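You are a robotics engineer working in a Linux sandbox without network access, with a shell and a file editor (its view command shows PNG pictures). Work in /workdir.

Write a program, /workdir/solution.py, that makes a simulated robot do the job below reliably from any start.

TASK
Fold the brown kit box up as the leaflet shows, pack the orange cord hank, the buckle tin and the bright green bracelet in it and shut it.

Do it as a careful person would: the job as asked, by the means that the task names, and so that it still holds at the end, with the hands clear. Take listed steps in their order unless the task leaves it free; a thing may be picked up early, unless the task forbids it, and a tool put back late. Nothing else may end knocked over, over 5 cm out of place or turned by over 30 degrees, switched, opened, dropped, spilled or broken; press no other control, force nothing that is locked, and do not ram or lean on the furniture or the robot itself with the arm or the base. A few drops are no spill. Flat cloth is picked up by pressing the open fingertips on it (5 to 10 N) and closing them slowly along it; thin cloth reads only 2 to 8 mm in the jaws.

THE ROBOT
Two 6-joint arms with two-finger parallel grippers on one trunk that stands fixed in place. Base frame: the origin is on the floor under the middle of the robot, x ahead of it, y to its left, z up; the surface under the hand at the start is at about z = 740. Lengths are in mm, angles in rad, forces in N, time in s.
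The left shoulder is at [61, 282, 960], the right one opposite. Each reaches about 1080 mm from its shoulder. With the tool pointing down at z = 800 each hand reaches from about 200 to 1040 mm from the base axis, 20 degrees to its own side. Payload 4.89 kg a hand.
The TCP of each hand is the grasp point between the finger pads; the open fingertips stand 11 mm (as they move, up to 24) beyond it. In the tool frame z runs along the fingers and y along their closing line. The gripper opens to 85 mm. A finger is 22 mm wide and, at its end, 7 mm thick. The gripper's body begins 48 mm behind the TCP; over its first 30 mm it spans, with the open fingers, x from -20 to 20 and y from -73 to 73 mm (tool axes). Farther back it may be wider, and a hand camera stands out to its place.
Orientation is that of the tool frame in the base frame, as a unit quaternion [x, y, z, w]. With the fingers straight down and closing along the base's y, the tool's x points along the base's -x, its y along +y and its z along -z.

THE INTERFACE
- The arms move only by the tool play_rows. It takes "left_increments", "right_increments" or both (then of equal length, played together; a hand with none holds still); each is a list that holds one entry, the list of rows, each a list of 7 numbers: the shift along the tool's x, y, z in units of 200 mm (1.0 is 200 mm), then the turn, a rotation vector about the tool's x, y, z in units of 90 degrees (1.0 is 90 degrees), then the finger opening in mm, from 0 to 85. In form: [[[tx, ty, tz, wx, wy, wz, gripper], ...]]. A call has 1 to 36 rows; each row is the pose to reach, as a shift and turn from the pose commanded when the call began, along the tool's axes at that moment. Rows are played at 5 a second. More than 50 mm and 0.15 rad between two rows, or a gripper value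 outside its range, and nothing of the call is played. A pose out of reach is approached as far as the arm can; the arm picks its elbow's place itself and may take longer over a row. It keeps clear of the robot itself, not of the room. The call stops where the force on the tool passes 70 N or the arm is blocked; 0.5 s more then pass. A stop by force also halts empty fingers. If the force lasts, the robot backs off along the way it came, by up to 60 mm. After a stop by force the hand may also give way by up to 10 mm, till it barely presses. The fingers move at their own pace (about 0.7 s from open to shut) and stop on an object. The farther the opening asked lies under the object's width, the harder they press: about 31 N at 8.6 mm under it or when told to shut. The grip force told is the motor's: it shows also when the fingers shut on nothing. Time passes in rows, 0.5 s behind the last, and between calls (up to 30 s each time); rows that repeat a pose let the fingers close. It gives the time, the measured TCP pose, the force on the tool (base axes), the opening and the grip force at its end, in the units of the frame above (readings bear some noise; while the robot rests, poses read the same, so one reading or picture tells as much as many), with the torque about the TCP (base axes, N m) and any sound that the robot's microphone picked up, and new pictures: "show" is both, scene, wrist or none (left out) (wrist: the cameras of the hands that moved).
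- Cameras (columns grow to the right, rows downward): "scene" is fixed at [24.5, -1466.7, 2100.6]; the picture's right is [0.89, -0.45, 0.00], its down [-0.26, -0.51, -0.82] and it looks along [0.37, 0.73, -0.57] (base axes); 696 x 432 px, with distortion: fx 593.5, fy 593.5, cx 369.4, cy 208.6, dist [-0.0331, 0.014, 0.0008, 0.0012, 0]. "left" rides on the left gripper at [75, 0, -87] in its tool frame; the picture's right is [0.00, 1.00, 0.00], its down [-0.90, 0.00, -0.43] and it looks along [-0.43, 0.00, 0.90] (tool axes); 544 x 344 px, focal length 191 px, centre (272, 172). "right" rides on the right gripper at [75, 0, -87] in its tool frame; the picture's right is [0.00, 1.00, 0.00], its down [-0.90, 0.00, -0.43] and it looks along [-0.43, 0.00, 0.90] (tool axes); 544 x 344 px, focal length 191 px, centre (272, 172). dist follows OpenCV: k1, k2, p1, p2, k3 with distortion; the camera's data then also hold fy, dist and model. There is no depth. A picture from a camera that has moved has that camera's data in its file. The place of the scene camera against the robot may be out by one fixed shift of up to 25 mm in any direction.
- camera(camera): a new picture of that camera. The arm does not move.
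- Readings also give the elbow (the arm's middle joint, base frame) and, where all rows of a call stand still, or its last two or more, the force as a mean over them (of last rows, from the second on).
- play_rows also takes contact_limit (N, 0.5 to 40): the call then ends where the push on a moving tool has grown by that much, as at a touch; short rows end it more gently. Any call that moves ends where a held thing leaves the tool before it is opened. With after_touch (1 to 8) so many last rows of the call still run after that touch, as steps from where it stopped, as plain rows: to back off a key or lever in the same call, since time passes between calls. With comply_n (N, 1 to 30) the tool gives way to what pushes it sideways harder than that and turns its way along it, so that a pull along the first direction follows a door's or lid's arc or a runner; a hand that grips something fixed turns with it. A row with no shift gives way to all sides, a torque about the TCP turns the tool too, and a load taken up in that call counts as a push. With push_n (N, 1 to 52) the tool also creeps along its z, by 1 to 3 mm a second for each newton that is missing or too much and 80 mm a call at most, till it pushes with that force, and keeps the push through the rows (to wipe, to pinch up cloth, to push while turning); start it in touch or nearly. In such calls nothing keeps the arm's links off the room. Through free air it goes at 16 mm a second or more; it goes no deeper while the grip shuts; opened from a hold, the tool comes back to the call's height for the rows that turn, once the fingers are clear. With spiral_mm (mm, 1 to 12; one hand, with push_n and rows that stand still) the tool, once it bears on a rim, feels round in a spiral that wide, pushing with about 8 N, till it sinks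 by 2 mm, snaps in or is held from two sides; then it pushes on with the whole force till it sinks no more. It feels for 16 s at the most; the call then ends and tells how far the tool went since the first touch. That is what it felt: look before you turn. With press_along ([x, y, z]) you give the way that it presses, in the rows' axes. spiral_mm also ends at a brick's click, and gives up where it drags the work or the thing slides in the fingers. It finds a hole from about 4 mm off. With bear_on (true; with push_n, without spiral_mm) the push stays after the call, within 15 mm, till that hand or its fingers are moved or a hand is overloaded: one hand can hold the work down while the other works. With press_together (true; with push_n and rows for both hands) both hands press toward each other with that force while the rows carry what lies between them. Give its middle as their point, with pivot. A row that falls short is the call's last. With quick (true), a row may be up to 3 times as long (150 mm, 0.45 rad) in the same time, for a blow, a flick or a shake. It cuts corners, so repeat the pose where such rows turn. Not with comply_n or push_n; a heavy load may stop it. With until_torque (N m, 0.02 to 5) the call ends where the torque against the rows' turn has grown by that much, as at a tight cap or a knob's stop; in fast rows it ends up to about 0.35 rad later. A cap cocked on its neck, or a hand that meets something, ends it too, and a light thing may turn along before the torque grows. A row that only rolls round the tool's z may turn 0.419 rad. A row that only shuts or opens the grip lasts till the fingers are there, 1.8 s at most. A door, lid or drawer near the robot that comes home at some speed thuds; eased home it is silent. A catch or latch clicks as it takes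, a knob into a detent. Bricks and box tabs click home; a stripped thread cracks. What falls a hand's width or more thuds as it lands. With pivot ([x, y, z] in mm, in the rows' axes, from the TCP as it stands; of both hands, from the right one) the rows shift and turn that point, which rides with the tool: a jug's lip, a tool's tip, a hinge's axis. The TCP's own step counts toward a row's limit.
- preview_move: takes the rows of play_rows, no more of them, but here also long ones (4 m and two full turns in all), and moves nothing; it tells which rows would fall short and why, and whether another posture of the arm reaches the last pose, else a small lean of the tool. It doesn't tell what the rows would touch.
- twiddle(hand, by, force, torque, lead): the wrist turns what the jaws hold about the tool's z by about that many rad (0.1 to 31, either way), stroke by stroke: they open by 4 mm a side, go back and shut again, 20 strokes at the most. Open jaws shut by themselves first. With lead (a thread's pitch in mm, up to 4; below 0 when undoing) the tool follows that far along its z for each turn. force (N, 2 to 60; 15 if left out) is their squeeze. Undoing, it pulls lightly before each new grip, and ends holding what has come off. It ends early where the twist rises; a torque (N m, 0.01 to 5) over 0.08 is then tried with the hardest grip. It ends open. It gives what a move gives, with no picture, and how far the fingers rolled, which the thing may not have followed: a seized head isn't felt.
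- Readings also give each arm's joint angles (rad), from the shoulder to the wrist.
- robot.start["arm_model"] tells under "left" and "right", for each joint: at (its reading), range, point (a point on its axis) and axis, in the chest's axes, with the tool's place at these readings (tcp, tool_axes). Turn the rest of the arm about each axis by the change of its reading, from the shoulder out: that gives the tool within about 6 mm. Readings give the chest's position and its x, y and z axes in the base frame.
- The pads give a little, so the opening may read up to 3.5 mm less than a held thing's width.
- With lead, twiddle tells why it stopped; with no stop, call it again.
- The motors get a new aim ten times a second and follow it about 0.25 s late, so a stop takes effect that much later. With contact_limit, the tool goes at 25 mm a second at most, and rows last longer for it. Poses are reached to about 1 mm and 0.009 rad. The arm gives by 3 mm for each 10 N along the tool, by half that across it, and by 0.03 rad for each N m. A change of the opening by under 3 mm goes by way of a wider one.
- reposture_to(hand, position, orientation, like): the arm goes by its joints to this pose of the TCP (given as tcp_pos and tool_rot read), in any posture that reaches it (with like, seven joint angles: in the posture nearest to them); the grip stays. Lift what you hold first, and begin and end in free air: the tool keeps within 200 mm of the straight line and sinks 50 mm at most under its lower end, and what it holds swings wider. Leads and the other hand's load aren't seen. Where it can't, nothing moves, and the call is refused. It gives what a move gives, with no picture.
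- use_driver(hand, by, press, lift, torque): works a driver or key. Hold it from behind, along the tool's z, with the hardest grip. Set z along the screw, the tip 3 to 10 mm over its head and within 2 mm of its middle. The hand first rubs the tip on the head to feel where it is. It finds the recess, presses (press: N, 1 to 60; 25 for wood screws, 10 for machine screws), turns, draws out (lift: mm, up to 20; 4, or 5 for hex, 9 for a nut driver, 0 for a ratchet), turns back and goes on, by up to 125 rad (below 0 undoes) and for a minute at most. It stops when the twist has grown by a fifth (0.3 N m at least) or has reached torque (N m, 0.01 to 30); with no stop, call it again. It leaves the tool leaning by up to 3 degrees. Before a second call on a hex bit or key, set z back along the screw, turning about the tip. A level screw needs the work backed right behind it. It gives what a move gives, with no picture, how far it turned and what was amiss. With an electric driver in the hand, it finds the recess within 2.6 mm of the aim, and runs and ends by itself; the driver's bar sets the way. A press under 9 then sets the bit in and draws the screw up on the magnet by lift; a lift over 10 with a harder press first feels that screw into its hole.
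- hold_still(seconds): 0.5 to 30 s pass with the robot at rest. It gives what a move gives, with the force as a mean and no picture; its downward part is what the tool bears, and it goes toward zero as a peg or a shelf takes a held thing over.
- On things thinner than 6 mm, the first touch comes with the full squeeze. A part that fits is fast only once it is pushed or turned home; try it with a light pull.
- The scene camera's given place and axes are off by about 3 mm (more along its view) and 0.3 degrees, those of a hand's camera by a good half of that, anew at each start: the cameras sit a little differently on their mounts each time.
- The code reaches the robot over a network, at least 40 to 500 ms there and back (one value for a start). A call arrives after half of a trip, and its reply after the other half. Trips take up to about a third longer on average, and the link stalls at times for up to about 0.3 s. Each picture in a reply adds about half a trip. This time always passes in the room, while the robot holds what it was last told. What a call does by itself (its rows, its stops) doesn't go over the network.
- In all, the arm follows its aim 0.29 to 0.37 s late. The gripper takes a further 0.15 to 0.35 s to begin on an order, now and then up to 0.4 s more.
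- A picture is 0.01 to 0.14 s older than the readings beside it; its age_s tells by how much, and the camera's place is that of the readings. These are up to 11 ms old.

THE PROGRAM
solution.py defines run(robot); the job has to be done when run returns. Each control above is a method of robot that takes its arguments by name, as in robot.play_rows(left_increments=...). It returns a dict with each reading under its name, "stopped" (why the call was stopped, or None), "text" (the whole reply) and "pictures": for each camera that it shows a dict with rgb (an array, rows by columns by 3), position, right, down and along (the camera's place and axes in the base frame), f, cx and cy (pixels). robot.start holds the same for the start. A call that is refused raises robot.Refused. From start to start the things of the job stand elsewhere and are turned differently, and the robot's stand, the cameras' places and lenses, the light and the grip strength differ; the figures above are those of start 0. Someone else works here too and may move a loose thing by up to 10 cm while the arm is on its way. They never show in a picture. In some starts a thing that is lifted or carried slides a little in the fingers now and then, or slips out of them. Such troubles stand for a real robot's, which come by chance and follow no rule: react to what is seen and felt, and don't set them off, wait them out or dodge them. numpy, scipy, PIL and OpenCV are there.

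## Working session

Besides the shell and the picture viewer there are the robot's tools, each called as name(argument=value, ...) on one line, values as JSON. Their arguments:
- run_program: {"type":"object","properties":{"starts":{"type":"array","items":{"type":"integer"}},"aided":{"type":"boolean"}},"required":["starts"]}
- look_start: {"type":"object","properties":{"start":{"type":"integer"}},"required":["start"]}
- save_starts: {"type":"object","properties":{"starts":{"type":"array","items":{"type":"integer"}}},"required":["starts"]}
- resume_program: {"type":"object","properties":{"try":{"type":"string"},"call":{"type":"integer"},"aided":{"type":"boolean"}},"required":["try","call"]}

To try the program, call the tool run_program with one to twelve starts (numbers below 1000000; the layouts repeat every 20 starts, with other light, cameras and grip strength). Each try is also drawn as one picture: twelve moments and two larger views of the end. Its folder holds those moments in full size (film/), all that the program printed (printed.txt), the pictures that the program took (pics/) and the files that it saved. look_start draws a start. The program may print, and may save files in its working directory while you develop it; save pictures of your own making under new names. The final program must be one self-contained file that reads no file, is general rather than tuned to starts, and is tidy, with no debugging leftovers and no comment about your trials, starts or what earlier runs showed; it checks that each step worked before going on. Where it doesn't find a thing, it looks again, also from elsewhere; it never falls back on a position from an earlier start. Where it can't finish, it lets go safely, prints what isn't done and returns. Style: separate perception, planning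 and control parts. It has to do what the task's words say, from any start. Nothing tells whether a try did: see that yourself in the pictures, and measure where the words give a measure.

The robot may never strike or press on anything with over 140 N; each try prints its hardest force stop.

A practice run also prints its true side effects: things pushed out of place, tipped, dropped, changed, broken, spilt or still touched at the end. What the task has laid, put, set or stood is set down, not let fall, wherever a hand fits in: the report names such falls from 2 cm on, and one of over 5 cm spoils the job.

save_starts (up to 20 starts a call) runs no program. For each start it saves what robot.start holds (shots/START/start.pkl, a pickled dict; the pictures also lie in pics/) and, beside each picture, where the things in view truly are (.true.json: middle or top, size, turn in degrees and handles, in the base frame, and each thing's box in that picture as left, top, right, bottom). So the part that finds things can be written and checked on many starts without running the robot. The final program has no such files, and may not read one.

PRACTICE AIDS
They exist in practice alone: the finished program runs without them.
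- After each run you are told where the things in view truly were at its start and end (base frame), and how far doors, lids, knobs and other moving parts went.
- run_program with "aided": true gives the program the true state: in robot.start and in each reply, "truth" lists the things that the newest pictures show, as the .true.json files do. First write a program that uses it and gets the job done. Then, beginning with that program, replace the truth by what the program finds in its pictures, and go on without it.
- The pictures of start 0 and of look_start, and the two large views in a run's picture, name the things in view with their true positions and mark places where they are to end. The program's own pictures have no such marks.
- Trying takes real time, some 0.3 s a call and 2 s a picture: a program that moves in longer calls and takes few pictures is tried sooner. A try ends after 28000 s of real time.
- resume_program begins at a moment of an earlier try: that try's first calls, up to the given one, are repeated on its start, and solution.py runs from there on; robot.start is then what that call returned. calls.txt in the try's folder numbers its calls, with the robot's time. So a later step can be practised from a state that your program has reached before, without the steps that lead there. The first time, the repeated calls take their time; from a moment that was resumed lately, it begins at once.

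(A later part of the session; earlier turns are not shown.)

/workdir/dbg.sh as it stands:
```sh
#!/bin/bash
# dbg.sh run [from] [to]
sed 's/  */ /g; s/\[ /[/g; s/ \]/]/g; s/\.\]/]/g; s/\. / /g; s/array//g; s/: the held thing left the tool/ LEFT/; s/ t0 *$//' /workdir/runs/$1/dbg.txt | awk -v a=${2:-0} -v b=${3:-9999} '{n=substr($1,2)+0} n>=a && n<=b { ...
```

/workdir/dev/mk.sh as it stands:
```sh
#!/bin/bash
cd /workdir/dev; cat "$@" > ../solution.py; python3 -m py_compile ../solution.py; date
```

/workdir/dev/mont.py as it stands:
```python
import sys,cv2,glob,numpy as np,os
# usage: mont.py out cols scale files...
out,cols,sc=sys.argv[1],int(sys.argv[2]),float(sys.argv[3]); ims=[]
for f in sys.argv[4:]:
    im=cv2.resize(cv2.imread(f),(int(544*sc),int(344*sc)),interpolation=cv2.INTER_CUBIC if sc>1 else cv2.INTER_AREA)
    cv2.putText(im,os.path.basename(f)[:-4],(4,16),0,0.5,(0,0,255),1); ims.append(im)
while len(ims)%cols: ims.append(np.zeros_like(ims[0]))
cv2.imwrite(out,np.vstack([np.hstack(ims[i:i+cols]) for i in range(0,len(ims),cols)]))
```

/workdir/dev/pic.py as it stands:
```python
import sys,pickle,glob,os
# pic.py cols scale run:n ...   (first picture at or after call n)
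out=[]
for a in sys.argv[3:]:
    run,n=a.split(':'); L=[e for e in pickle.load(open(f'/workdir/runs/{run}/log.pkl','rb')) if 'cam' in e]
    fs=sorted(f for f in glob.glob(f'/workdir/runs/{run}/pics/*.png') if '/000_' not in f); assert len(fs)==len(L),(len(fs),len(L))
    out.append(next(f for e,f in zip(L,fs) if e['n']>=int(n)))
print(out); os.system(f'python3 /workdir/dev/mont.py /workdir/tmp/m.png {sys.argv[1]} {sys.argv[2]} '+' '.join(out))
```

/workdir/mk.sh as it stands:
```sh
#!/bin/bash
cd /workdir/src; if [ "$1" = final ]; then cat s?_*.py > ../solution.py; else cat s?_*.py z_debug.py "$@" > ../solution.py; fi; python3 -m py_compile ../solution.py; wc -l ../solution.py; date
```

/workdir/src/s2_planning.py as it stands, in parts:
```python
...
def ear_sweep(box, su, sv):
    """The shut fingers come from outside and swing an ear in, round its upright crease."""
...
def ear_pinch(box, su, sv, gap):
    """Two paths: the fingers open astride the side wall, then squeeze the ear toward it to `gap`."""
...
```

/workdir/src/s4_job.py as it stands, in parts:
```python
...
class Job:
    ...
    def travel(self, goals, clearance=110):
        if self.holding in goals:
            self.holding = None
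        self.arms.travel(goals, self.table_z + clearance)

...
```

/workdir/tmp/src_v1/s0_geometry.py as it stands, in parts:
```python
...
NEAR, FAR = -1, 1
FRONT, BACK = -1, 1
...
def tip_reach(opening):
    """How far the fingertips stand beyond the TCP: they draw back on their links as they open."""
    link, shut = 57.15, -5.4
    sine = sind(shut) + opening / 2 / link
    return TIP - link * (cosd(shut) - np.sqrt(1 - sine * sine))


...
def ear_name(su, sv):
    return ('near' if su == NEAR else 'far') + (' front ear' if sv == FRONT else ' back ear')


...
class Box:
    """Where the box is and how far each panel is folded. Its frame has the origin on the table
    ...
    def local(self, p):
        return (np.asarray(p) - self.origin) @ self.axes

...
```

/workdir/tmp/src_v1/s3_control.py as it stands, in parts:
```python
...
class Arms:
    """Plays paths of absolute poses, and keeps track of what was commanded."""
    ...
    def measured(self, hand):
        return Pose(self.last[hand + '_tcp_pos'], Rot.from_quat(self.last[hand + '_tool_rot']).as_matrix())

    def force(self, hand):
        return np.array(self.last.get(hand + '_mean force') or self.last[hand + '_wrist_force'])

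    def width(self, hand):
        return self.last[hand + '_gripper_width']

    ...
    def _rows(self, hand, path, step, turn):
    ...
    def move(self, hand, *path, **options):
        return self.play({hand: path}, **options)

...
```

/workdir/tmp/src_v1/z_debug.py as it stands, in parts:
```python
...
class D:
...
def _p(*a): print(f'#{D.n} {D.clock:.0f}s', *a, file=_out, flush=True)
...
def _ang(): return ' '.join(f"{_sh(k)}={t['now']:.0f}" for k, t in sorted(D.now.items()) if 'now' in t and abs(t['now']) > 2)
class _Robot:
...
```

View /workdir/runs/057_start51/film.png

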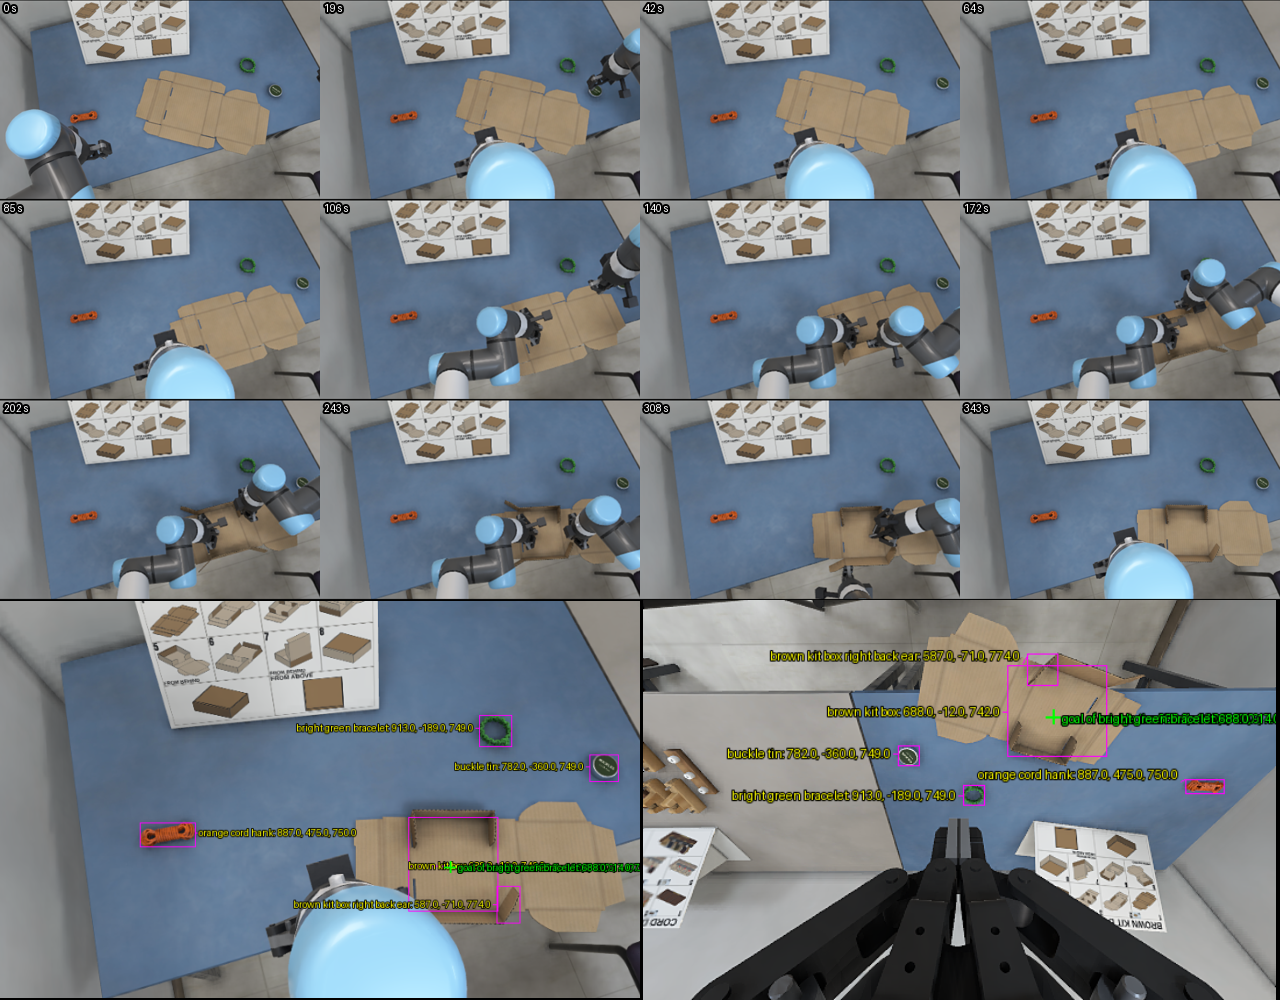

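```bash
cd /workdir && sed -n 95,124p runs/057_start51/calls.txt | tr '\n' ';'; python3 dev/pic.py 3 1.0 057_start51:81 057_start51:98 057_start51:107 057_start51:116 057_start51:122 057_start51:125; cat runs/057_start51/pics/$(ls runs/057_start51/pics | grep json | sed -n 30p) | head -c 600
```

```text
95 184.9 s play_rows;96 190.8 s play_rows;97 191.8 s play_rows;98 191.8 s camera;99 195.8 s play_rows;100 196.7 s play_rows;101 202.0 s play_rows;102 205.5 s play_rows;103 210.7 s play_rows;104 211.8 s play_rows;105 213.1 s hold_still;106 215.5 s play_rows;107 215.5 s camera;108 218.2 s play_rows;109 219.1 s play_rows;110 224.3 s play_rows;111 227.8 s play_rows;112 229.1 s hold_still;113 230.3 s play_rows;114 232.4 s play_rows;115 235.3 s play_rows;116 235.3 s camera;117 238.3 s play_rows;118 243.4 s play_rows;119 247.0 s play_rows;120 252.1 s play_rows;121 254.7 s play_rows;122 254.7 s camera;123 258.9 s play_rows;124 266.0 s play_rows;['/workdir/runs/057_start51/pics/101_right.png', '/workdir/runs/057_start51/pics/123_right.png', '/workdir/runs/057_start51/pics/134_left.png', '/workdir/runs/057_start51/pics/144_left.png', '/workdir/runs/057_start51/pics/151_left.png', '/workdir/runs/057_start51/pics/155_left.png']
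{"position": [693.2, 29.6, 883.5], "right": [-0.9997, 0.0119, -0.0214], "down": [0.0154, 0.9851, -0.1712], "along": [0.0191, -0.1715, -0.985], "f": 191.1, "cx": 272.0, "cy": 172.0, "age_s": 0.112}
```

View /workdir/tmp/m.png

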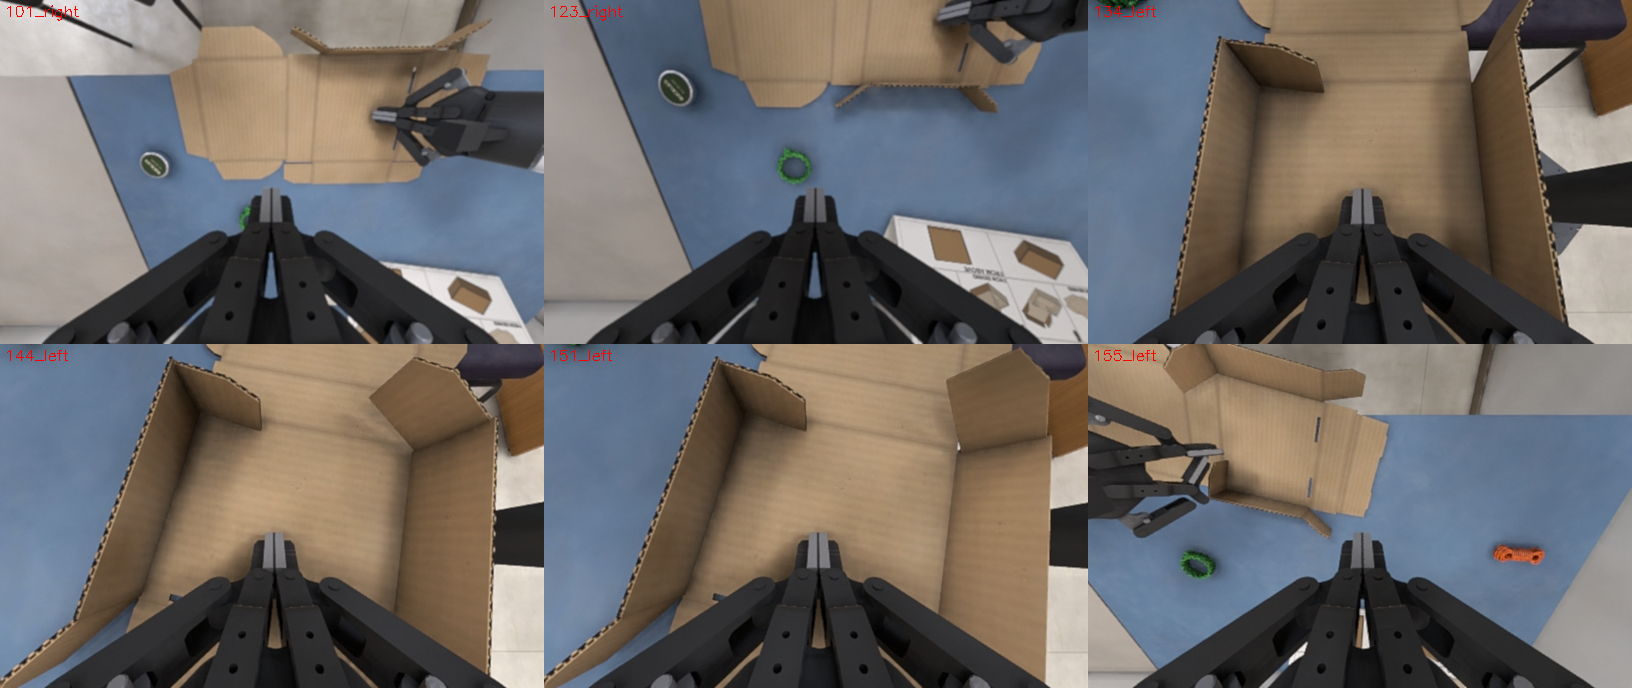

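```bash
cd /workdir && cat src/x_seat.py; cat > src/x_ear.py <<'P'

def run(robot):
    robot = _Robot(robot)
    robot.start = {}
    j = Job(robot); j.table_z = 739.6
    j.box = box = Box([692.4, 3.0, 739.6], -91.2, {'near side': 90, 'far side': 90, 'far back ear': 92, 'near back ear': -32, 'near front ear': -32, 'far front ear': -32})
    j.holding = 'left'; hand = 'right'; A = j.arms
    def tell(s):
        robot.camera(camera='left'); t = D.now.get('box'); m = A.measured(hand)
        _p(s, 'B', box.local(m.p + tip_reach(A.width(hand)) * m.R[:, 2]), 'f', box.axes.T @ A.force(hand), 'w', A.width(hand), 'Hf', box.axes.T @ A.force('left'), _ang(), t and (t['yaw'], t['tilt']))
    sweep, (astride, squeeze) = ear_sweep(box, NEAR, BACK), ear_pinch(box, NEAR, BACK, 14)
    j.travel({hand: sweep[0]}, 75); tell('start')
    A.move(hand, *sweep[1:], step=10, touch=12); tell('swept')
    rows = A._rows(hand, astride, 10, 0.14)
    try:
        for i, r in enumerate(rows):
            A.move(hand, r, step=10); tell(f'row{i+1}')
    except Setback as e: _p(e); tell('stop')
    _pk.dump(D.log, open('log.pkl', 'wb'))
P
./mk.sh x_ear.py
```

```text
OFF = 0.0
def _run(robot):
    j = Job(robot); robot.camera(camera='left'); robot.camera(camera='right'); t = D.T['box']; j.table_z = 739.7
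    f = {side_name(s): 90 for s in (-1, 1)} | {ear_name(s, e): 92 for s in (-1, 1) for e in (-1, 1)}
    b = Box([*t['centre'][:2], 739.7], t['yaw'] + 90, f); j.box = b; j.holding = b.back_hand
    j.arms.aim[b.back_hand] = j.arms.aim[b.back_hand].moved(-UP * 20)
    j.lift_front(); j.box = b = Box(b.point(0, OFF), b.heading, f | {'front wall': 26})
    A = j.arms; h = b.front_hand
    def tell(s):
        robot.camera(camera=b.back_hand); m = A.measured(h)
        _p(s, b.local(m.p + tip_reach(A.width(h)) * m.R[:, 2])[1:], (b.axes.T @ A.force(h))[1:], A.width(h), A.last[h + '_finger_force'], [D.now[k]['now'] for k in ('front wall', 'wall top', 'inner wall') if k in D.now])
    draw, roll, squeeze = rolling_paths(b)
    j.travel({h: draw[0]}, 80)
    A.move(h, *draw[1:], step=10)
    A.move(h, *roll, step=4, turn=0.06, rest=2); tell('rolled')
    for pose in squeeze:
        A.move(h, pose, step=1, rest=1); tell('squeeze')
        if A.width(h) < 11: break
    A.move(h, A.aim[h].moved(UP * 6), step=1, rest=1); tell('pulled')
    A.grip(h, 16, rest=2); tell('open')
    A.move(h, A.aim[h].moved(UP * 4), step=2, rest=1); tell('up')
    A.grip(h, 8, rest=2); tell('light')
    for i in range(5):
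        A.move(h, A.aim[h].moved(-UP * 2), step=1, rest=1); tell('down')
    A.grip(h, 16, rest=2); tell('open')
    A.grip(h, 30, rest=3); A.move(h, A.aim[h].moved(UP * 80)); tell('up')
    j.seat_tabs(); tell('seated')
1756 ../solution.py
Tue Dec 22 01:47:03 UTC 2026
```

resume_program(try="057_start51", call=107, aided=true)

```text
start 51: the program ran to its end; ended at 242 s after 34 calls; force stops 1, the hardest at 77 N; side effects: kit box is still touched; kit box right back ear is still touched; picture: runs/058_start51/film.png
truly, at the start (base frame, mm): brown kit box middle [818.0, 98.0, 741.0], turned 149.0 degrees; orange cord hank middle [887.0, 475.0, 750.0], turned 85.0 degrees; brown kit box inside top [817.0, 96.0, 743.0], turned 149.0 degrees; buckle tin middle [782.0, -246.0, 749.0], turned -146.0 degrees; bright green bracelet middle [913.0, -189.0, 749.0], turned -162.0 degrees; brown kit box lid flap middle [671.0, -148.0, 741.0], turned to 0.0 degrees (shut 90.0, open 0.0); brown kit box left lid wing middle [802.0, -124.0, 741.0], turned to 0.0 degrees (shut 90.0, open 0.0); brown kit box lid middle [718.0, -70.0, 741.0], turned to 0.0 degrees (shut 90.0, open 0.0); brown kit box right front ear middle [776.0, 242.0, 741.0], turned to -0.0 degrees (shut 90.0, open 0.0); brown kit box right side middle [723.0, 154.0, 741.0], turned to 0.0 degrees (shut 90.0, open 0.0); brown kit box right lid wing middle [630.0, -21.0, 741.0], turned to 0.0 degrees (shut 90.0, open 0.0); brown kit box left back ear middle [861.0, -44.0, 741.0], turned to 0.0 degrees (shut 90.0, open 0.0); brown kit box inner wall middle [896.0, 230.0, 741.0], turned to 0.0 degrees (shut 90.0, open 0.0); brown kit box back wall middle [766.0, 12.0, 741.0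], turned to -0.0 degrees (shut 90.0, open 0.0); brown kit box wall top middle [883.0, 207.0, 741.0], turned to -0.0 degrees (shut 90.0, open 0.0); brown kit box front wall middle [869.0, 184.0, 741.0], turned to -0.0 degrees (shut 90.0, open 0.0)
truly, at the end (base frame, mm): brown kit box middle [692.0, 2.0, 741.0], turned 177.0 degrees; orange cord hank middle [887.0, 475.0, 750.0], turned 85.0 degrees; brown kit box inside top [692.0, 1.0, 743.0], turned 177.0 degrees; buckle tin middle [782.0, -361.0, 749.0], turned -146.0 degrees; bright green bracelet middle [913.0, -189.0, 749.0], turned -162.0 degrees; brown kit box right back ear middle [616.0, -51.0, 770.0], turned to 129.1 degrees (shut 90.0, open 0.0); brown kit box right side middle [598.0, 6.0, 764.0], turned to 73.1 degrees (shut 90.0, open 0.0); brown kit box front wall middle [696.0, 102.0, 742.0], turned to 0.1 degrees (shut 90.0, open 0.0); brown kit box left side middle [777.0, -2.0, 765.0], turned to 91.6 degrees (shut 90.0, open 0.0); brown kit box back wall middle [687.0, -98.0, 741.0], turned to 0.0 degrees (shut 90.0, open 0.0); brown kit box left front ear middle [797.0, 96.0, 765.0], turned to -30.8 degrees (shut 90.0, open 0.0); brown kit box right front ear middle [589.0, 105.0, 760.0], turned to -29.5 degrees (shut 90.0, open 0.0); brown kit box left back ear middle [756.0, -93.0, 764.0], turned to 42.4 degrees (shut 90.0, open 0.0); brown kit box right lid wing middle [583.0, -191.0, 742.0], turned to 0.1 degrees (shut 90.0, open 0.0); brown kit box lid middle [683.0, -193.0, 741.0], turned to -0.0 degrees (shut 90.0, open 0.0); brown kit box left lid wing middle [783.0, -200.0, 742.0], turned to 0.6 degrees (shut 90.0, open 0.0)
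truly, parts that move: brown kit box lid flap turns from 90 (shut) to 0 (open) degrees: 0 at the start, 0 to 0.2 on the way, 0.2 at the end; brown kit box left lid wing turns from 90 (shut) to 0 (open) degrees: 0 at the start, 0 to 0.7 on the way, 0.6 at the end; brown kit box lid turns from 90 (shut) to 0 (open) degrees: 0 at the start, -0.1 to 0.3 on the way, -0 at the end; brown kit box right front ear turns from 90 (shut) to 0 (open) degrees: -0 at the start, -57.5 to 0.2 on the way, -29.5 at the end; brown kit box right side turns from 90 (shut) to 0 (open) degrees: 0 at the start, -3.1 to 154.3 on the way, 73.1 at the end; brown kit box right lid wing turns from 90 (shut) to 0 (open) degrees: 0 at the start, 0 to 0.1 on the way, 0.1 at the end; brown kit box left back ear turns from 90 (shut) to 0 (open) degrees: 0 at the start, -61 to 83.8 on the way, 42.4 at the end; brown kit box inner wall turns from 90 (shut) to 0 (open) degrees: 0 at the start, 0 to 0 on the way, -0 at the end
```

```bash
cd /workdir && ./dbg.sh 058_start51 | cut -c1-200; python3 dev/pic.py 3 1.0 058_start51:6 058_start51:16 058_start51:22 058_start51:26 058_start51:30 058_start51:34
```

```text
#4  start B [-125.8 82.3 13] f [0.2 -0.6 0.4] w 0.0 Hf [-0.9 0.2 6.4] lbe=42 lfe=-31 ls=92 rbe=-30 rfe=-30 rs=90 (180.0, 0)
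#6  swept B [-49.4 86.1 20.8] f [-0.4 0.8 0.4] w 0.0 Hf [0.8 -1.2 5] lbe=42 lfe=-31 ls=92 rbe=96 rfe=-30 rs=91 (-180.0, 0)
#8  row1 B [-54.4 86.1 23.2] f [1.6 1.6 0.3] w 19.7 Hf [0.6 -0.7 4.7] lbe=42 lfe=-31 ls=92 rbe=101 rfe=-30 rs=78 (-180.0, 0)
#10  row2 B [-58.5 85.4 24.9] f [1.4 2.4 -0.8] w 19.7 Hf [-0.8 -1.1 5.8] lbe=42 lfe=-31 ls=92 rbe=100 rfe=-30 rs=75 (180.0, 0)
#12  row3 B [-63.7 84.5 25.8] f [-0.5 1.8 0.5] w 40.0 Hf [-1.3 -0.6 5.1] lbe=42 lfe=-31 ls=92 rbe=91 rfe=-30 rs=70 (178.0, 0)
#14  row4 B [-68.3 85.2 24.9] f [0.3 0.2 -0.5] w 40.0 Hf [-0.8 0 5.3] lfe=-31 ls=92 rbe=90 rfe=-30 rs=70 (178.0, 0)
#16  row5 B [-74.2 85.7 27.1] f [0.5 0.7 0.1] w 62.1 Hf [-0.1 -0.6 5.3] lfe=-31 ls=92 rbe=90 rfe=-30 rs=72 (178.0, 0)
#18  row6 B [-79.4 84.2 25.3] f [0.1 -0.1 0] w 62.1 Hf [-0.6 -0.5 5.4] lfe=-31 ls=92 rbe=91 rfe=-30 rs=72 (178.0, 0)
#20  row7 B [-79.6 84.3 25.1] f [0.2 -0 -0.3] w 62.1 Hf [-0.9 -0.6 5.5] lfe=-31 ls=92 rbe=91 rfe=-30 rs=72 (178.0, 0)
#22  row8 B [-79.6 84.3 25.1] f [0.1 0.2 0.2] w 62.1 Hf [-0.9 -0.6 5.4] lfe=-31 ls=92 rbe=91 rfe=-30 rs=72 (178.0, 0)
#24  row9 B [-80.1 78.2 27] f [0.2 -0.2 -0.2] w 62.1 Hf [-1.2 -0.9 4.4] lbe=42 lfe=-31 ls=92 rbe=99 rfe=-30 rs=72 (178.0, 0)
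#26  row10 B [-81.1 72.1 29.1] f [-0.4 0.8 -0.3] w 62.1 Hf [-1.5 -0.6 4.6] lbe=42 lfe=-31 ls=92 rbe=106 rfe=-30 rs=72 (177.0, 0)
#28  row11 B [-81.3 65.2 30.9] f [0.7 0.4 0.2] w 62.1 Hf [-0.3 0.3 5.2] lbe=42 lfe=-31 ls=92 rbe=114 rfe=-30 rs=73 (177.0, 0)
#30  row12 B [-82.8 58.5 30.8] f [-0.4 0.6 1.1] w 62.1 Hf [-0.8 -0.8 5.9] lbe=42 lfe=-31 ls=92 rbe=122 rfe=-30 rs=73 (177.0, 0)
#32  row13 B [-83 51.8 31.1] f [-0.6 0.7 0.3] w 62.1 Hf [-0.5 -1.5 5.4] lbe=42 lfe=-31 ls=92 rbe=128 rfe=-30 rs=73 (177.0, 0)
#34  row14 B [-83.2 44.4 30.5] f [0.2 -0.2 0.1] w 62.1 Hf [-2.1 -1.4 5.3] lbe=42 lfe=-31 ls=92 rbe=129 rfe=-30 rs=73 (177.0, 0)Traceback (most recent call last):
  File "/workdir/dev/pic.py", line 6, in <module>
    fs=sorted(f for f in glob.glob(f'/workdir/runs/{run}/pics/*.png') if '/000_' not in f); assert len(fs)==len(L),(len(fs),len(L))
                                                                                                   ^^^^^^^^^^^^^^^
AssertionError: (17, 16)
```

View /workdir/tmp/m.png

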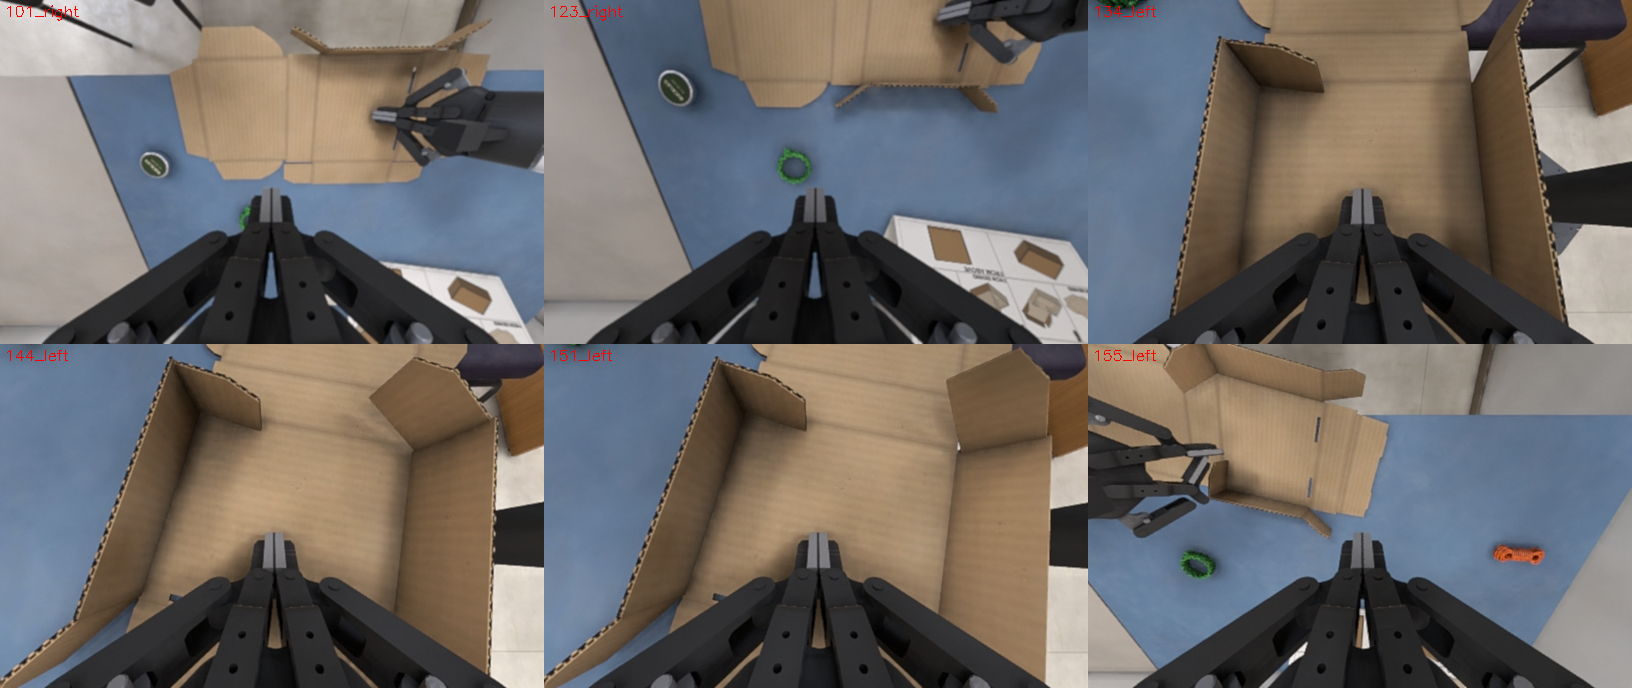

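```bash
cd /workdir && ./dbg.sh 057_start45 112 140 | cut -c1-160; cat > src/x_ears.py <<'P'

_steps = Job.steps
Job.steps = lambda self: _steps(self)[:5]
Job.give_up = lambda self: None
_fe = Job.fold_ear
def _fold_ear(self, hand, su, sv, gap):
    D.ear = (self, hand, su, sv); _p('--', ear_name(su, sv))
    try: _fe(self, hand, su, sv, gap)
    finally: D.ear = None
Job.fold_ear = _fold_ear
D.ear = None
_play2 = Arms.play
def _eplay(self, paths, **k):
    r = _play2(self, paths, **k)
    if D.ear:
        j, hand, su, sv = D.ear; b = j.box; txt = self.last['text'].split('clock:')[0].strip()[:80]
        m, a = self.measured(hand), paths[hand][-1]
        j.robot.camera(camera=j.holding); t = D.now.get('box'); sg = np.array([su, sv, 1])
        _p('aim', b.local(a.tip) * sg, 'err', b.axes.T @ (m.tip - a.tip) * sg, 'rot%.1f' % np.degrees(Rot.from_matrix(m.R @ a.R.T).magnitude()), 'f', b.axes.T @ self.force(hand) * sg, _ang(), t and b.local(t['centre'])[:2] * sg[:2], txt)
    return r
Arms.play = _eplay
P
./mk.sh x_ears.py
```

```text
#117  box l [680.3 0.3] 89.7 q0.96 err[1.3 -0.7] -0.3 t0 fs:92 |lbe=-27 lfe=-27 ls=88 rbe=-34 rfe=-34 rs=92
#124  ear fbe 95 | lbe=-27 lfe=-27 ls=88 rbe=94 rfe=-34 rs=88
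#130  ear nbe 50 | lbe=46 lfe=-27 ls=88 rbe=94 rfe=-34 rs=88
#137  ear nbe 95 | lbe=97 lfe=-27 ls=87 rbe=94 rfe=-34 rs=88
1758 ../solution.py
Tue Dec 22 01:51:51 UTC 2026
```

run_program(starts=[51,45], aided=true)

```text
start 51: the program ran to its end; ended at 303 s after 167 calls; force stops 0; side effects: kit box is still touched; picture: runs/059_start51/film.png
truly, at the start (base frame, mm): brown kit box middle [818.0, 98.0, 741.0], turned 149.0 degrees; orange cord hank middle [887.0, 475.0, 750.0], turned 85.0 degrees; brown kit box inside top [817.0, 96.0, 743.0], turned 149.0 degrees; buckle tin middle [782.0, -246.0, 749.0], turned -146.0 degrees; bright green bracelet middle [913.0, -189.0, 749.0], turned -162.0 degrees; brown kit box lid flap middle [671.0, -148.0, 741.0], turned to 0.0 degrees (shut 90.0, open 0.0); brown kit box left lid wing middle [802.0, -124.0, 741.0], turned to 0.0 degrees (shut 90.0, open 0.0); brown kit box lid middle [718.0, -70.0, 741.0], turned to 0.0 degrees (shut 90.0, open 0.0); brown kit box right front ear middle [776.0, 242.0, 741.0], turned to -0.0 degrees (shut 90.0, open 0.0); brown kit box right side middle [723.0, 154.0, 741.0], turned to 0.0 degrees (shut 90.0, open 0.0); brown kit box right lid wing middle [630.0, -21.0, 741.0], turned to 0.0 degrees (shut 90.0, open 0.0); brown kit box left back ear middle [861.0, -44.0, 741.0], turned to 0.0 degrees (shut 90.0, open 0.0); brown kit box inner wall middle [896.0, 230.0, 741.0], turned to 0.0 degrees (shut 90.0, open 0.0); brown kit box back wall middle [766.0, 12.0, 741.0], turned to -0.0 degrees (shut 90.0, open 0.0); brown kit box wall top middle [883.0, 207.0, 741.0], turned to -0.0 degrees (shut 90.0, open 0.0); brown kit box front wall middle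 [869.0, 184.0, 741.0], turned to -0.0 degrees (shut 90.0, open 0.0)
truly, at the end (base frame, mm): brown kit box middle [686.0, 9.0, 741.0], turned 165.0 degrees; orange cord hank middle [887.0, 475.0, 750.0], turned 85.0 degrees; brown kit box inside top [686.0, 8.0, 743.0], turned 165.0 degrees; buckle tin middle [782.0, -360.0, 749.0], turned -146.0 degrees; bright green bracelet middle [913.0, -189.0, 749.0], turned -162.0 degrees; brown kit box back wall middle [660.0, -87.0, 741.0], turned to 0.3 degrees (shut 90.0, open 0.0); brown kit box right back ear middle [606.0, -53.0, 765.0], turned to 73.2 degrees (shut 90.0, open 0.0); brown kit box left back ear middle [726.0, -75.0, 765.0], turned to 95.7 degrees (shut 90.0, open 0.0); brown kit box right side middle [602.0, 32.0, 765.0], turned to 89.0 degrees (shut 90.0, open 0.0); brown kit box left side middle [770.0, -13.0, 765.0], turned to 90.3 degrees (shut 90.0, open 0.0); brown kit box right front ear middle [649.0, 93.0, 766.0], turned to 93.8 degrees (shut 90.0, open 0.0); brown kit box left front ear middle [760.0, 63.0, 765.0], turned to 93.3 degrees (shut 90.0, open 0.0); brown kit box front wall middle [712.0, 106.0, 742.0], turned to 0.3 degrees (shut 90.0, open 0.0); brown kit box lid middle [635.0, -179.0, 742.0], turned to -0.2 degrees (shut 90.0, open 0.0); brown kit box wall top middle [719.0, 132.0, 742.0], turned to 0.6 degrees (shut 90.0, open 0.0); brown kit box right lid wing middle [538.0, -156.0, 742.0], turned to 0.2 degrees (shut 90.0, open 0.0)
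truly, parts that move: brown kit box lid flap turns from 90 (shut) to 0 (open) degrees: 0 at the start, 0 to 0.4 on the way, 0.4 at the end; brown kit box left lid wing turns from 90 (shut) to 0 (open) degrees: 0 at the start, 0 to 0.6 on the way, 0.5 at the end; brown kit box lid turns from 90 (shut) to 0 (open) degrees: 0 at the start, -0.3 to 0.3 on the way, -0.2 at the end; brown kit box right front ear turns from 90 (shut) to 0 (open) degrees: -0 at the start, -62.2 to 163.7 on the way, 93.8 at the end; brown kit box right side turns from 90 (shut) to 0 (open) degrees: 0 at the start, -1.7 to 155.7 on the way, 89 at the end; brown kit box right lid wing turns from 90 (shut) to 0 (open) degrees: 0 at the start, 0 to 0.3 on the way, 0.2 at the end; brown kit box left back ear turns from 90 (shut) to 0 (open) degrees: 0 at the start, -68.3 to 166.7 on the way, 95.7 at the end; brown kit box inner wall turns from 90 (shut) to 0 (open) degrees: 0 at the start, 0 to 0 on the way, -0 at the end
The box is folded, packed and shut.

start 45: the program ran to its end; ended at 372 s after 179 calls; force stops 0; side effects: kit box is still touched; picture: runs/059_start45/film.png
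truly, at the start (base frame, mm): brown kit box middle [752.0, 67.0, 741.0], turned 27.0 degrees; orange cord hank middle [834.0, 496.0, 750.0], turned 164.0 degrees; brown kit box inside top [751.0, 69.0, 743.0], turned 27.0 degrees; buckle tin middle [779.0, -208.0, 749.0], turned 117.0 degrees; bright green bracelet middle [878.0, -168.0, 749.0], turned -62.0 degrees; brown kit box lid flap middle [624.0, 323.0, 741.0], turned to 0.0 degrees (shut 90.0, open 0.0); brown kit box lid middle [665.0, 242.0, 741.0], turned to -0.0 degrees (shut 90.0, open 0.0); brown kit box right lid wing middle [753.0, 289.0, 741.0], turned to 0.0 degrees (shut 90.0, open 0.0); brown kit box left lid wing middle [574.0, 200.0, 741.0], turned to 0.0 degrees (shut 90.0, open 0.0); brown kit box back wall middle [707.0, 157.0, 741.0], turned to -0.0 degrees (shut 90.0, open 0.0); brown kit box right back ear middle [806.0, 205.0, 741.0], turned to 0.0 degrees (shut 90.0, open 0.0); brown kit box left back ear middle [609.0, 107.0, 741.0], turned to 0.0 degrees (shut 90.0, open 0.0); brown kit box right side middle [851.0, 116.0, 741.0], turned to 0.0 degrees (shut 90.0, open 0.0); brown kit box left side middle [653.0, 18.0, 741.0], turned to 0.0 degrees (shut 90.0, open 0.0); brown kit box left front ear middle [699.0, -74.0, 741.0], turned to -0.0 degrees (shut 90.0, open 0.0); brown kit box inner wall middle [821.0, -70.0, 741.0], turned to 0.0 degrees (shut 90.0, open 0.0)
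truly, at the end (base frame, mm): brown kit box middle [683.0, 2.0, 741.0], turned 0.0 degrees; orange cord hank middle [834.0, 496.0, 750.0], turned 164.0 degrees; brown kit box inside top [683.0, 3.0, 743.0], turned 0.0 degrees; buckle tin middle [778.0, -240.0, 749.0], turned 117.0 degrees; bright green bracelet middle [919.0, -203.0, 749.0], turned -61.0 degrees; brown kit box back wall middle [682.0, 102.0, 741.0], turned to 0.3 degrees (shut 90.0, open 0.0); brown kit box right back ear middle [742.0, 73.0, 765.0], turned to 95.2 degrees (shut 90.0, open 0.0); brown kit box left back ear middle [622.0, 71.0, 765.0], turned to 97.3 degrees (shut 90.0, open 0.0); brown kit box right side middle [769.0, 2.0, 765.0], turned to 90.3 degrees (shut 90.0, open 0.0); brown kit box left side middle [596.0, 1.0, 765.0], turned to 89.6 degrees (shut 90.0, open 0.0); brown kit box right front ear middle [741.0, -68.0, 765.0], turned to 95.6 degrees (shut 90.0, open 0.0); brown kit box left front ear middle [626.0, -70.0, 765.0], turned to 93.5 degrees (shut 90.0, open 0.0); brown kit box front wall middle [684.0, -99.0, 742.0], turned to 0.1 degrees (shut 90.0, open 0.0); brown kit box lid middle [681.0, 197.0, 742.0], turned to -0.1 degrees (shut 90.0, open 0.0); brown kit box wall top middle [684.0, -125.0, 742.0], turned to 0.6 degrees (shut 90.0, open 0.0); brown kit box right lid wing middle [781.0, 201.0, 742.0], turned to 0.1 degrees (shut 90.0, open 0.0)
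truly, parts that move: brown kit box lid flap turns from 90 (shut) to 0 (open) degrees: 0 at the start, 0 to 0.2 on the way, 0.2 at the end; brown kit box lid turns from 90 (shut) to 0 (open) degrees: -0 at the start, -0.1 to 0.2 on the way, -0.1 at the end; brown kit box right lid wing turns from 90 (shut) to 0 (open) degrees: 0 at the start, 0 to 0.2 on the way, 0.1 at the end; brown kit box left lid wing turns from 90 (shut) to 0 (open) degrees: 0 at the start, 0 to 0.2 on the way, 0.1 at the end; brown kit box back wall turns from 90 (shut) to 0 (open) degrees: -0 at the start, -0.3 to 0.3 on the way, 0.3 at the end; brown kit box right back ear turns from 90 (shut) to 0 (open) degrees: 0 at the start, -59.4 to 165 on the way, 95.2 at the end; brown kit box left back ear turns from 90 (shut) to 0 (open) degrees: 0 at the start, -64.6 to 166.5 on the way, 97.3 at the end; brown kit box right side turns from 90 (shut) to 0 (open) degrees: 0 at the start, 0 to 155 on the way, 90.3 at the end
The box is folded, packed and shut.
```

```bash
cd /workdir && ./dbg.sh 059_start51 96 | sed 's/ row [0-9]* .*//' | cut -c1-170; echo; ./dbg.sh 059_start45 116 | cut -c1-170
```

```text
#99  box r [691.8 3.1] -91.3 q0.82 err[-0.3 -1.1] -0.3 t0 fs:92 |lbe=-37 lfe=-37 ls=93 rbe=-33 rfe=-33 rs=91
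#99  -- far back ear
#101  aim [126.5 83.2 12] err [1.8 -0.8 1.7] rot0.4 f [-0.3 0.7 0] lbe=-37 lfe=-37 ls=93 rbe=-33 rfe=-33 rs=91 [0.3 1.1]
#103  aim [126.5 83.2 12] err [-1.4 0.6 -0.9] rot0.4 f [-0.6 -0.5 -1] lbe=-37 lfe=-37 ls=93 rbe=-33 rfe=-33 rs=91 [0.3 1.1]
#105  aim [48.3 89.8 21] err [-0.7 1.8 -2.5] rot0.4 f [-0.2 0.3 0.3] lbe=84 lfe=-37 ls=90 rfe=-33 rs=91 [0.3 1.1]
#107  aim [83 48 24.2] err [-0.5 -0.4 -2.3] rot0.4 f [0.2 0.4 0.2] lbe=135 lfe=-37 ls=83 rbe=-33 rfe=-33 rs=91 [0.3 1.1]
#109  aim [80.5 48 26.2] err [-0.9 0.8 -3.1] rot0.6 f [0.5 0.3 -0.2] lbe=167 lfe=-37 ls=95 rbe=-33 rfe=-33 rs=91 [0.3 1.1]
#110  >>
#113  aim [80.5 48 126.2] err [0.5 0.3 -0.2] rot0.3 f [0.5 0.8 0.1] lbe=96 lfe=-37 ls=92 rbe=-33 rfe=-33 rs=91 [1.3 1.1]
#114  ear fbe 95 | lbe=96 lfe=-37 ls=92 rbe=-33 rfe=-33 rs=91
#114  -- near back ear
#116  aim [126.5 83.2 12] err [1.4 3.7 -0.3] rot0.2 f [-0.1 0.6 -0.4] lbe=96 lfe=-37 ls=92 rbe=-33 rfe=-33 rs=91 [-1.3 1.1]
#118  aim [126.5 83.2 12] err [-0.4 -0.8 0.7] rot0.2 f [0.6 0.6 0.2] lbe=96 lfe=-37 ls=92 rbe=-33 rfe=-33 rs=91 [-1.3 1.1]
#120  aim [48.3 89.8 21] err [1.1 -3.2 0] rot0.2 f [0.3 0.5 -0.8] lbe=96 lfe=-37 ls=92 rbe=90 rfe=-33 rs=91 [-1.3 1.1]
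#122  aim [83 48 24.2] err [2.1 2.5 0.5] rot1.6 f [6.5 17.9 4.5] lbe=96 lfe=-37 ls=92 rbe=127 rfe=-33 rs=61 [3 -7.8]
#124  aim [80.5 48 26.2] err [-0.2 -4.7 -0.4] rot0.3 f [-0.7 0.9 0.2] lbe=96 lfe=-37 ls=92 rbe=130 rfe=-33 rs=68 [3 -7.8]
#126  aim [80.5 48 126.2] err [-0.2 -4.1 0.3] rot0.3 f [1 0.8 -0.1] lbe=96 lfe=-36 ls=92 rbe=73 rfe=-33 rs=72 [2.9 -6.8]
#127  ear nbe 115 | lbe=96 lfe=-36 ls=92 rbe=73 rfe=-33 rs=72
#132  box lr [683.3 10.9] -106.0 q0.58 err[-3.1 -1.1] -1.0
#137  box lr [683.4 10.8] -106.0 q0.56 err[-3 -1.1] -1.0
#141  box l [685.7 10.3] -105.4 q0.70 err[-0.6 -1.2] -0.4
#141  -- far front ear
#143  aim [126.5 83.2 12] err [-4.7 3 70.2] rot3.8 f [1.3 0.2 0.6] lbe=96 lfe=-36 ls=92 rbe=73 rfe=-33 rs=72 [0.6 -1.2]
#145  aim [126.5 83.2 12] err [-0.1 -0.7 0.6] rot0.2 f [0.4 0.3 -0.6] lbe=96 lfe=-36 ls=92 rbe=73 rfe=-33 rs=72 [0.6 -1.2]
#147  aim [48.3 89.8 21] err [1 -0.1 -0.7] rot0.3 f [0.2 1.2 0.8] lbe=96 lfe=84 ls=90 rbe=73 rfe=-32 rs=72 [0.6 -1.2]
#149  aim [83 48 24.2] err [0.6 0.2 -1.7] rot0.4 f [0.5 0.1 0.2] lbe=96 lfe=135 ls=85 rbe=73 rfe=-32 rs=72 [0.6 -1.2]
#151  aim [80.5 48 26.2] err [0.8 -0.2 -0.6] rot0.5 f [0.2 0.4 -0.1] lbe=96 lfe=163 ls=91 rbe=73 rfe=-32 rs=72 [0.6 -1.2]
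#153  aim [80.5 48 126.2] err [1 -0.5 -1.6] rot0.4 f [-0.3 0.6 -0.1] lbe=96 lfe=93 ls=90 rbe=73 rfe=-32 rs=72 [0.6 -1.2]
#154  ear ffe 95 | lbe=96 lfe=93 ls=90 rbe=73 rfe=-32 rs=72
#154  -- near front ear
#156  aim [126.5 83.2 12] err [-2.5 2 -4.6] rot0.3 f [0.6 -0.2 0.7] lbe=96 lfe=93 ls=90 rbe=73 rfe=-32 rs=72 [-0.6 -1.2]
#158  aim [126.5 83.2 12] err [0.3 0.1 1.1] rot0.3 f [0.7 0.6 0.2] lbe=96 lfe=93 ls=90 rbe=73 rfe=-32 rs=72 [-0.6 -1.2]
#160  aim [48.3 89.8 21] err [0.8 -2.1 1.9] rot0.2 f [0.8 0.6 0.4] lbe=96 lfe=93 ls=90 rbe=73 rfe=86 rs=90 [-0.6 -1.2]
#162  aim [83 48 24.2] err [0 -2 3.5] rot0.1 f [-0.5 0.8 0.5] lbe=96 lfe=93 ls=90 rbe=73 rfe=136 rs=84 [-0.6 -1.2]
#164  aim [80.5 48 26.2] err [0.7 -2 2.8] rot0.3 f [0.2 0.4 0.4] lbe=96 lfe=93 ls=90 rbe=73 rfe=164 rs=88 [-0.6 -1.2]
#166  aim [80.5 48 126.2] err [0.5 -2.8 1.7] rot0.3 f [0.7 -0.5 0.7] lbe=96 lfe=93 ls=90 rbe=73 rfe=94 rs=89 [-0.6 -1.2]
#167  ear nfe 95 | lbe=96 lfe=93 ls=90 rbe=73 rfe=94 rs=89
#167  end lbe=96 lfe=93 ls=90 rbe=73 rfe=94 rs=89 cpu 7

#116  box l [681.1 1.6] 90.7 q0.93 err[1.1 -0.4] -0.3 t0 fs:92 |lbe=-35 lfe=-35 ls=92 rbe=-30 rfe=-30 rs=91
#116  -- far back ear
#118  aim [126.5 83.2 12] err [-3 3.2 1.8] rot0.5 f [0.7 -0.4 -0.4] lbe=-35 lfe=-35 ls=92 rbe=-30 rfe=-30 rs=91 [-1.1 0.4]
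#120  aim [126.5 83.2 12] err [0.6 0.2 -0.5] rot0.4 f [0.9 0.1 -0.1] lbe=-35 lfe=-35 ls=92 rbe=-30 rfe=-30 rs=91 [-1.1 0.4]
#122  aim [48.3 89.8 21] err [1.8 -2 -0.6] rot0.2 f [-0.2 1.1 -0.1] lfe=-35 ls=92 rbe=88 rfe=-30 rs=90 [-1.1 0.4]
#124  aim [83 48 24.2] err [0.1 -2.1 -0.8] rot0.2 f [-0.3 -0.2 0.5] lbe=-35 lfe=-35 ls=92 rbe=138 rfe=-30 rs=84 [-1.1 0.4]
#126  aim [80.5 48 26.2] err [2.3 -0.4 -0.1] rot0.5 f [-0.2 0.1 0.2] lbe=-35 lfe=-35 ls=92 rbe=165 rfe=-30 rs=87 [-1.1 0.4]
#128  aim [80.5 48 126.2] err [3.2 -0.3 -0.5] rot0.4 f [-1.2 -0.2 0.4] lbe=-35 lfe=-35 ls=92 rbe=95 rfe=-30 rs=87 [-0.1 0.4]
#129  ear fbe 95 | lbe=-35 lfe=-35 ls=92 rbe=95 rfe=-30 rs=87
#129  -- near back ear
#131  aim [126.5 83.2 12] err [-0.1 0.9 -0.8] rot0.5 f [-0.5 -0.3 0] lbe=-35 lfe=-35 ls=92 rbe=95 rfe=-30 rs=87 [0.1 0.4]
#133  aim [48.3 89.8 21] err [-2.1 -2 -2.4] rot0.5 f [1.7 0.8 -0.2] lbe=88 lfe=-35 ls=91 rbe=95 rfe=-30 rs=87 [0.1 0.4]
#135  aim [83 48 24.2] err [-1.3 -1.4 -0.5] rot0.2 f [-0.2 1 0.5] lbe=135 lfe=-35 ls=84 rbe=95 rfe=-30 rs=87 [0.1 0.4]
#137  aim [80.5 48 26.2] err [-2.6 -1.2 -2.4] rot0.4 f [1.5 -1.2 0.1] lbe=166 lfe=-35 ls=98 rbe=95 rfe=-30 rs=87 [0.1 0.4]
#138  >> row 3 (left hand) LEFT
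#141  aim [80.5 48 126.2] err [1.4 0 0.8] rot0.4 f [0 -0.2 -0.6] lbe=97 lfe=-35 ls=91 rbe=95 rfe=-30 rs=87 [0.1 0.4]
#142  ear nbe 95 | lbe=97 lfe=-35 ls=91 rbe=95 rfe=-30 rs=87
#146  box lr [682.7 0.6] 90.2 q0.77 err[1.7 -1.4] 0.2
#151  box r [682 1.1] 90.5 q0.78 err[1 -0.9] 0.5
#151  -- far front ear
#153  aim [126.5 83.2 12] err [1 0.5 -0.1] rot0.2 f [0.7 0.1 -0.2] lbe=97 lfe=-35 ls=91 rbe=95 rfe=-30 rs=87 [-1 -0.9]
#155  aim [48.3 89.8 21] err [-0.4 -0.4 -1.4] rot0.2 f [-0.5 0.3 0.2] lbe=97 lfe=-35 ls=91 rbe=95 rfe=84 rs=89 [-1 -0.9]
#157  aim [83 48 24.2] err [-0.3 -1.4 -0.9] rot0.2 f [-0.1 0.6 0.2] lbe=97 lfe=-35 ls=91 rbe=95 rfe=136 rs=82 [-1 -0.9]
#159  aim [80.5 48 26.2] err [-1.1 -0.4 -1.3] rot0.2 f [0.8 -0.6 -0.5] lbe=97 lfe=-35 ls=91 rbe=95 rfe=166 rs=92 [-1 -0.9]
#160  >> row 4 (right hand) LEFT
#163  aim [80.5 48 126.2] err [-1 -0.1 1.5] rot0.3 f [0.5 0.5 -0.1] lbe=97 lfe=-35 ls=91 rbe=95 rfe=96 rs=90 [-1 -0.9]
#164  ear ffe 95 | lbe=97 lfe=-35 ls=91 rbe=95 rfe=96 rs=90
#164  -- near front ear
#166  aim [126.5 83.2 12] err [2.5 -1.4 1.4] rot0.2 f [0.4 -0.4 0.2] lbe=97 lfe=-35 ls=91 rbe=95 rfe=96 rs=90 [1 -0.9]
#168  aim [126.5 83.2 12] err [-0.8 0.3 -0.9] rot0.3 f [0.5 -0.4 -1.3] lbe=97 lfe=-35 ls=91 rbe=95 rfe=96 rs=90 [0 -0.9]
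#170  aim [48.3 89.8 21] err [-0.3 1.3 -0.2] rot0.2 f [-0.3 0.7 0.1] lbe=97 lfe=82 ls=90 rbe=95 rfe=96 rs=90 [0 -0.9]
#172  aim [83 48 24.2] err [-0.9 2 -0.2] rot0.2 f [-1.1 1.2 0.2] lbe=97 lfe=132 ls=84 rbe=95 rfe=96 rs=90 [0 -0.9]
#173  >> row 20 (right hand) LEFT
#176  aim [80.5 48 26.2] err [0.4 -0.3 -0.3] rot0.3 f [0 0.3 -0.4] lbe=97 lfe=163 ls=89 rbe=95 rfe=96 rs=90 [-1 -0.9]
#178  aim [80.5 48 126.2] err [0.8 0.4 2.2] rot0.3 f [0.1 0.1 0.4] lbe=97 lfe=94 ls=90 rbe=95 rfe=96 rs=90 [-1 -0.9]
#179  ear nfe 90 | lbe=97 lfe=94 ls=90 rbe=95 rfe=96 rs=90
#179  end lbe=97 lfe=94 ls=90 rbe=95 rfe=96 rs=90 cpu 7
```

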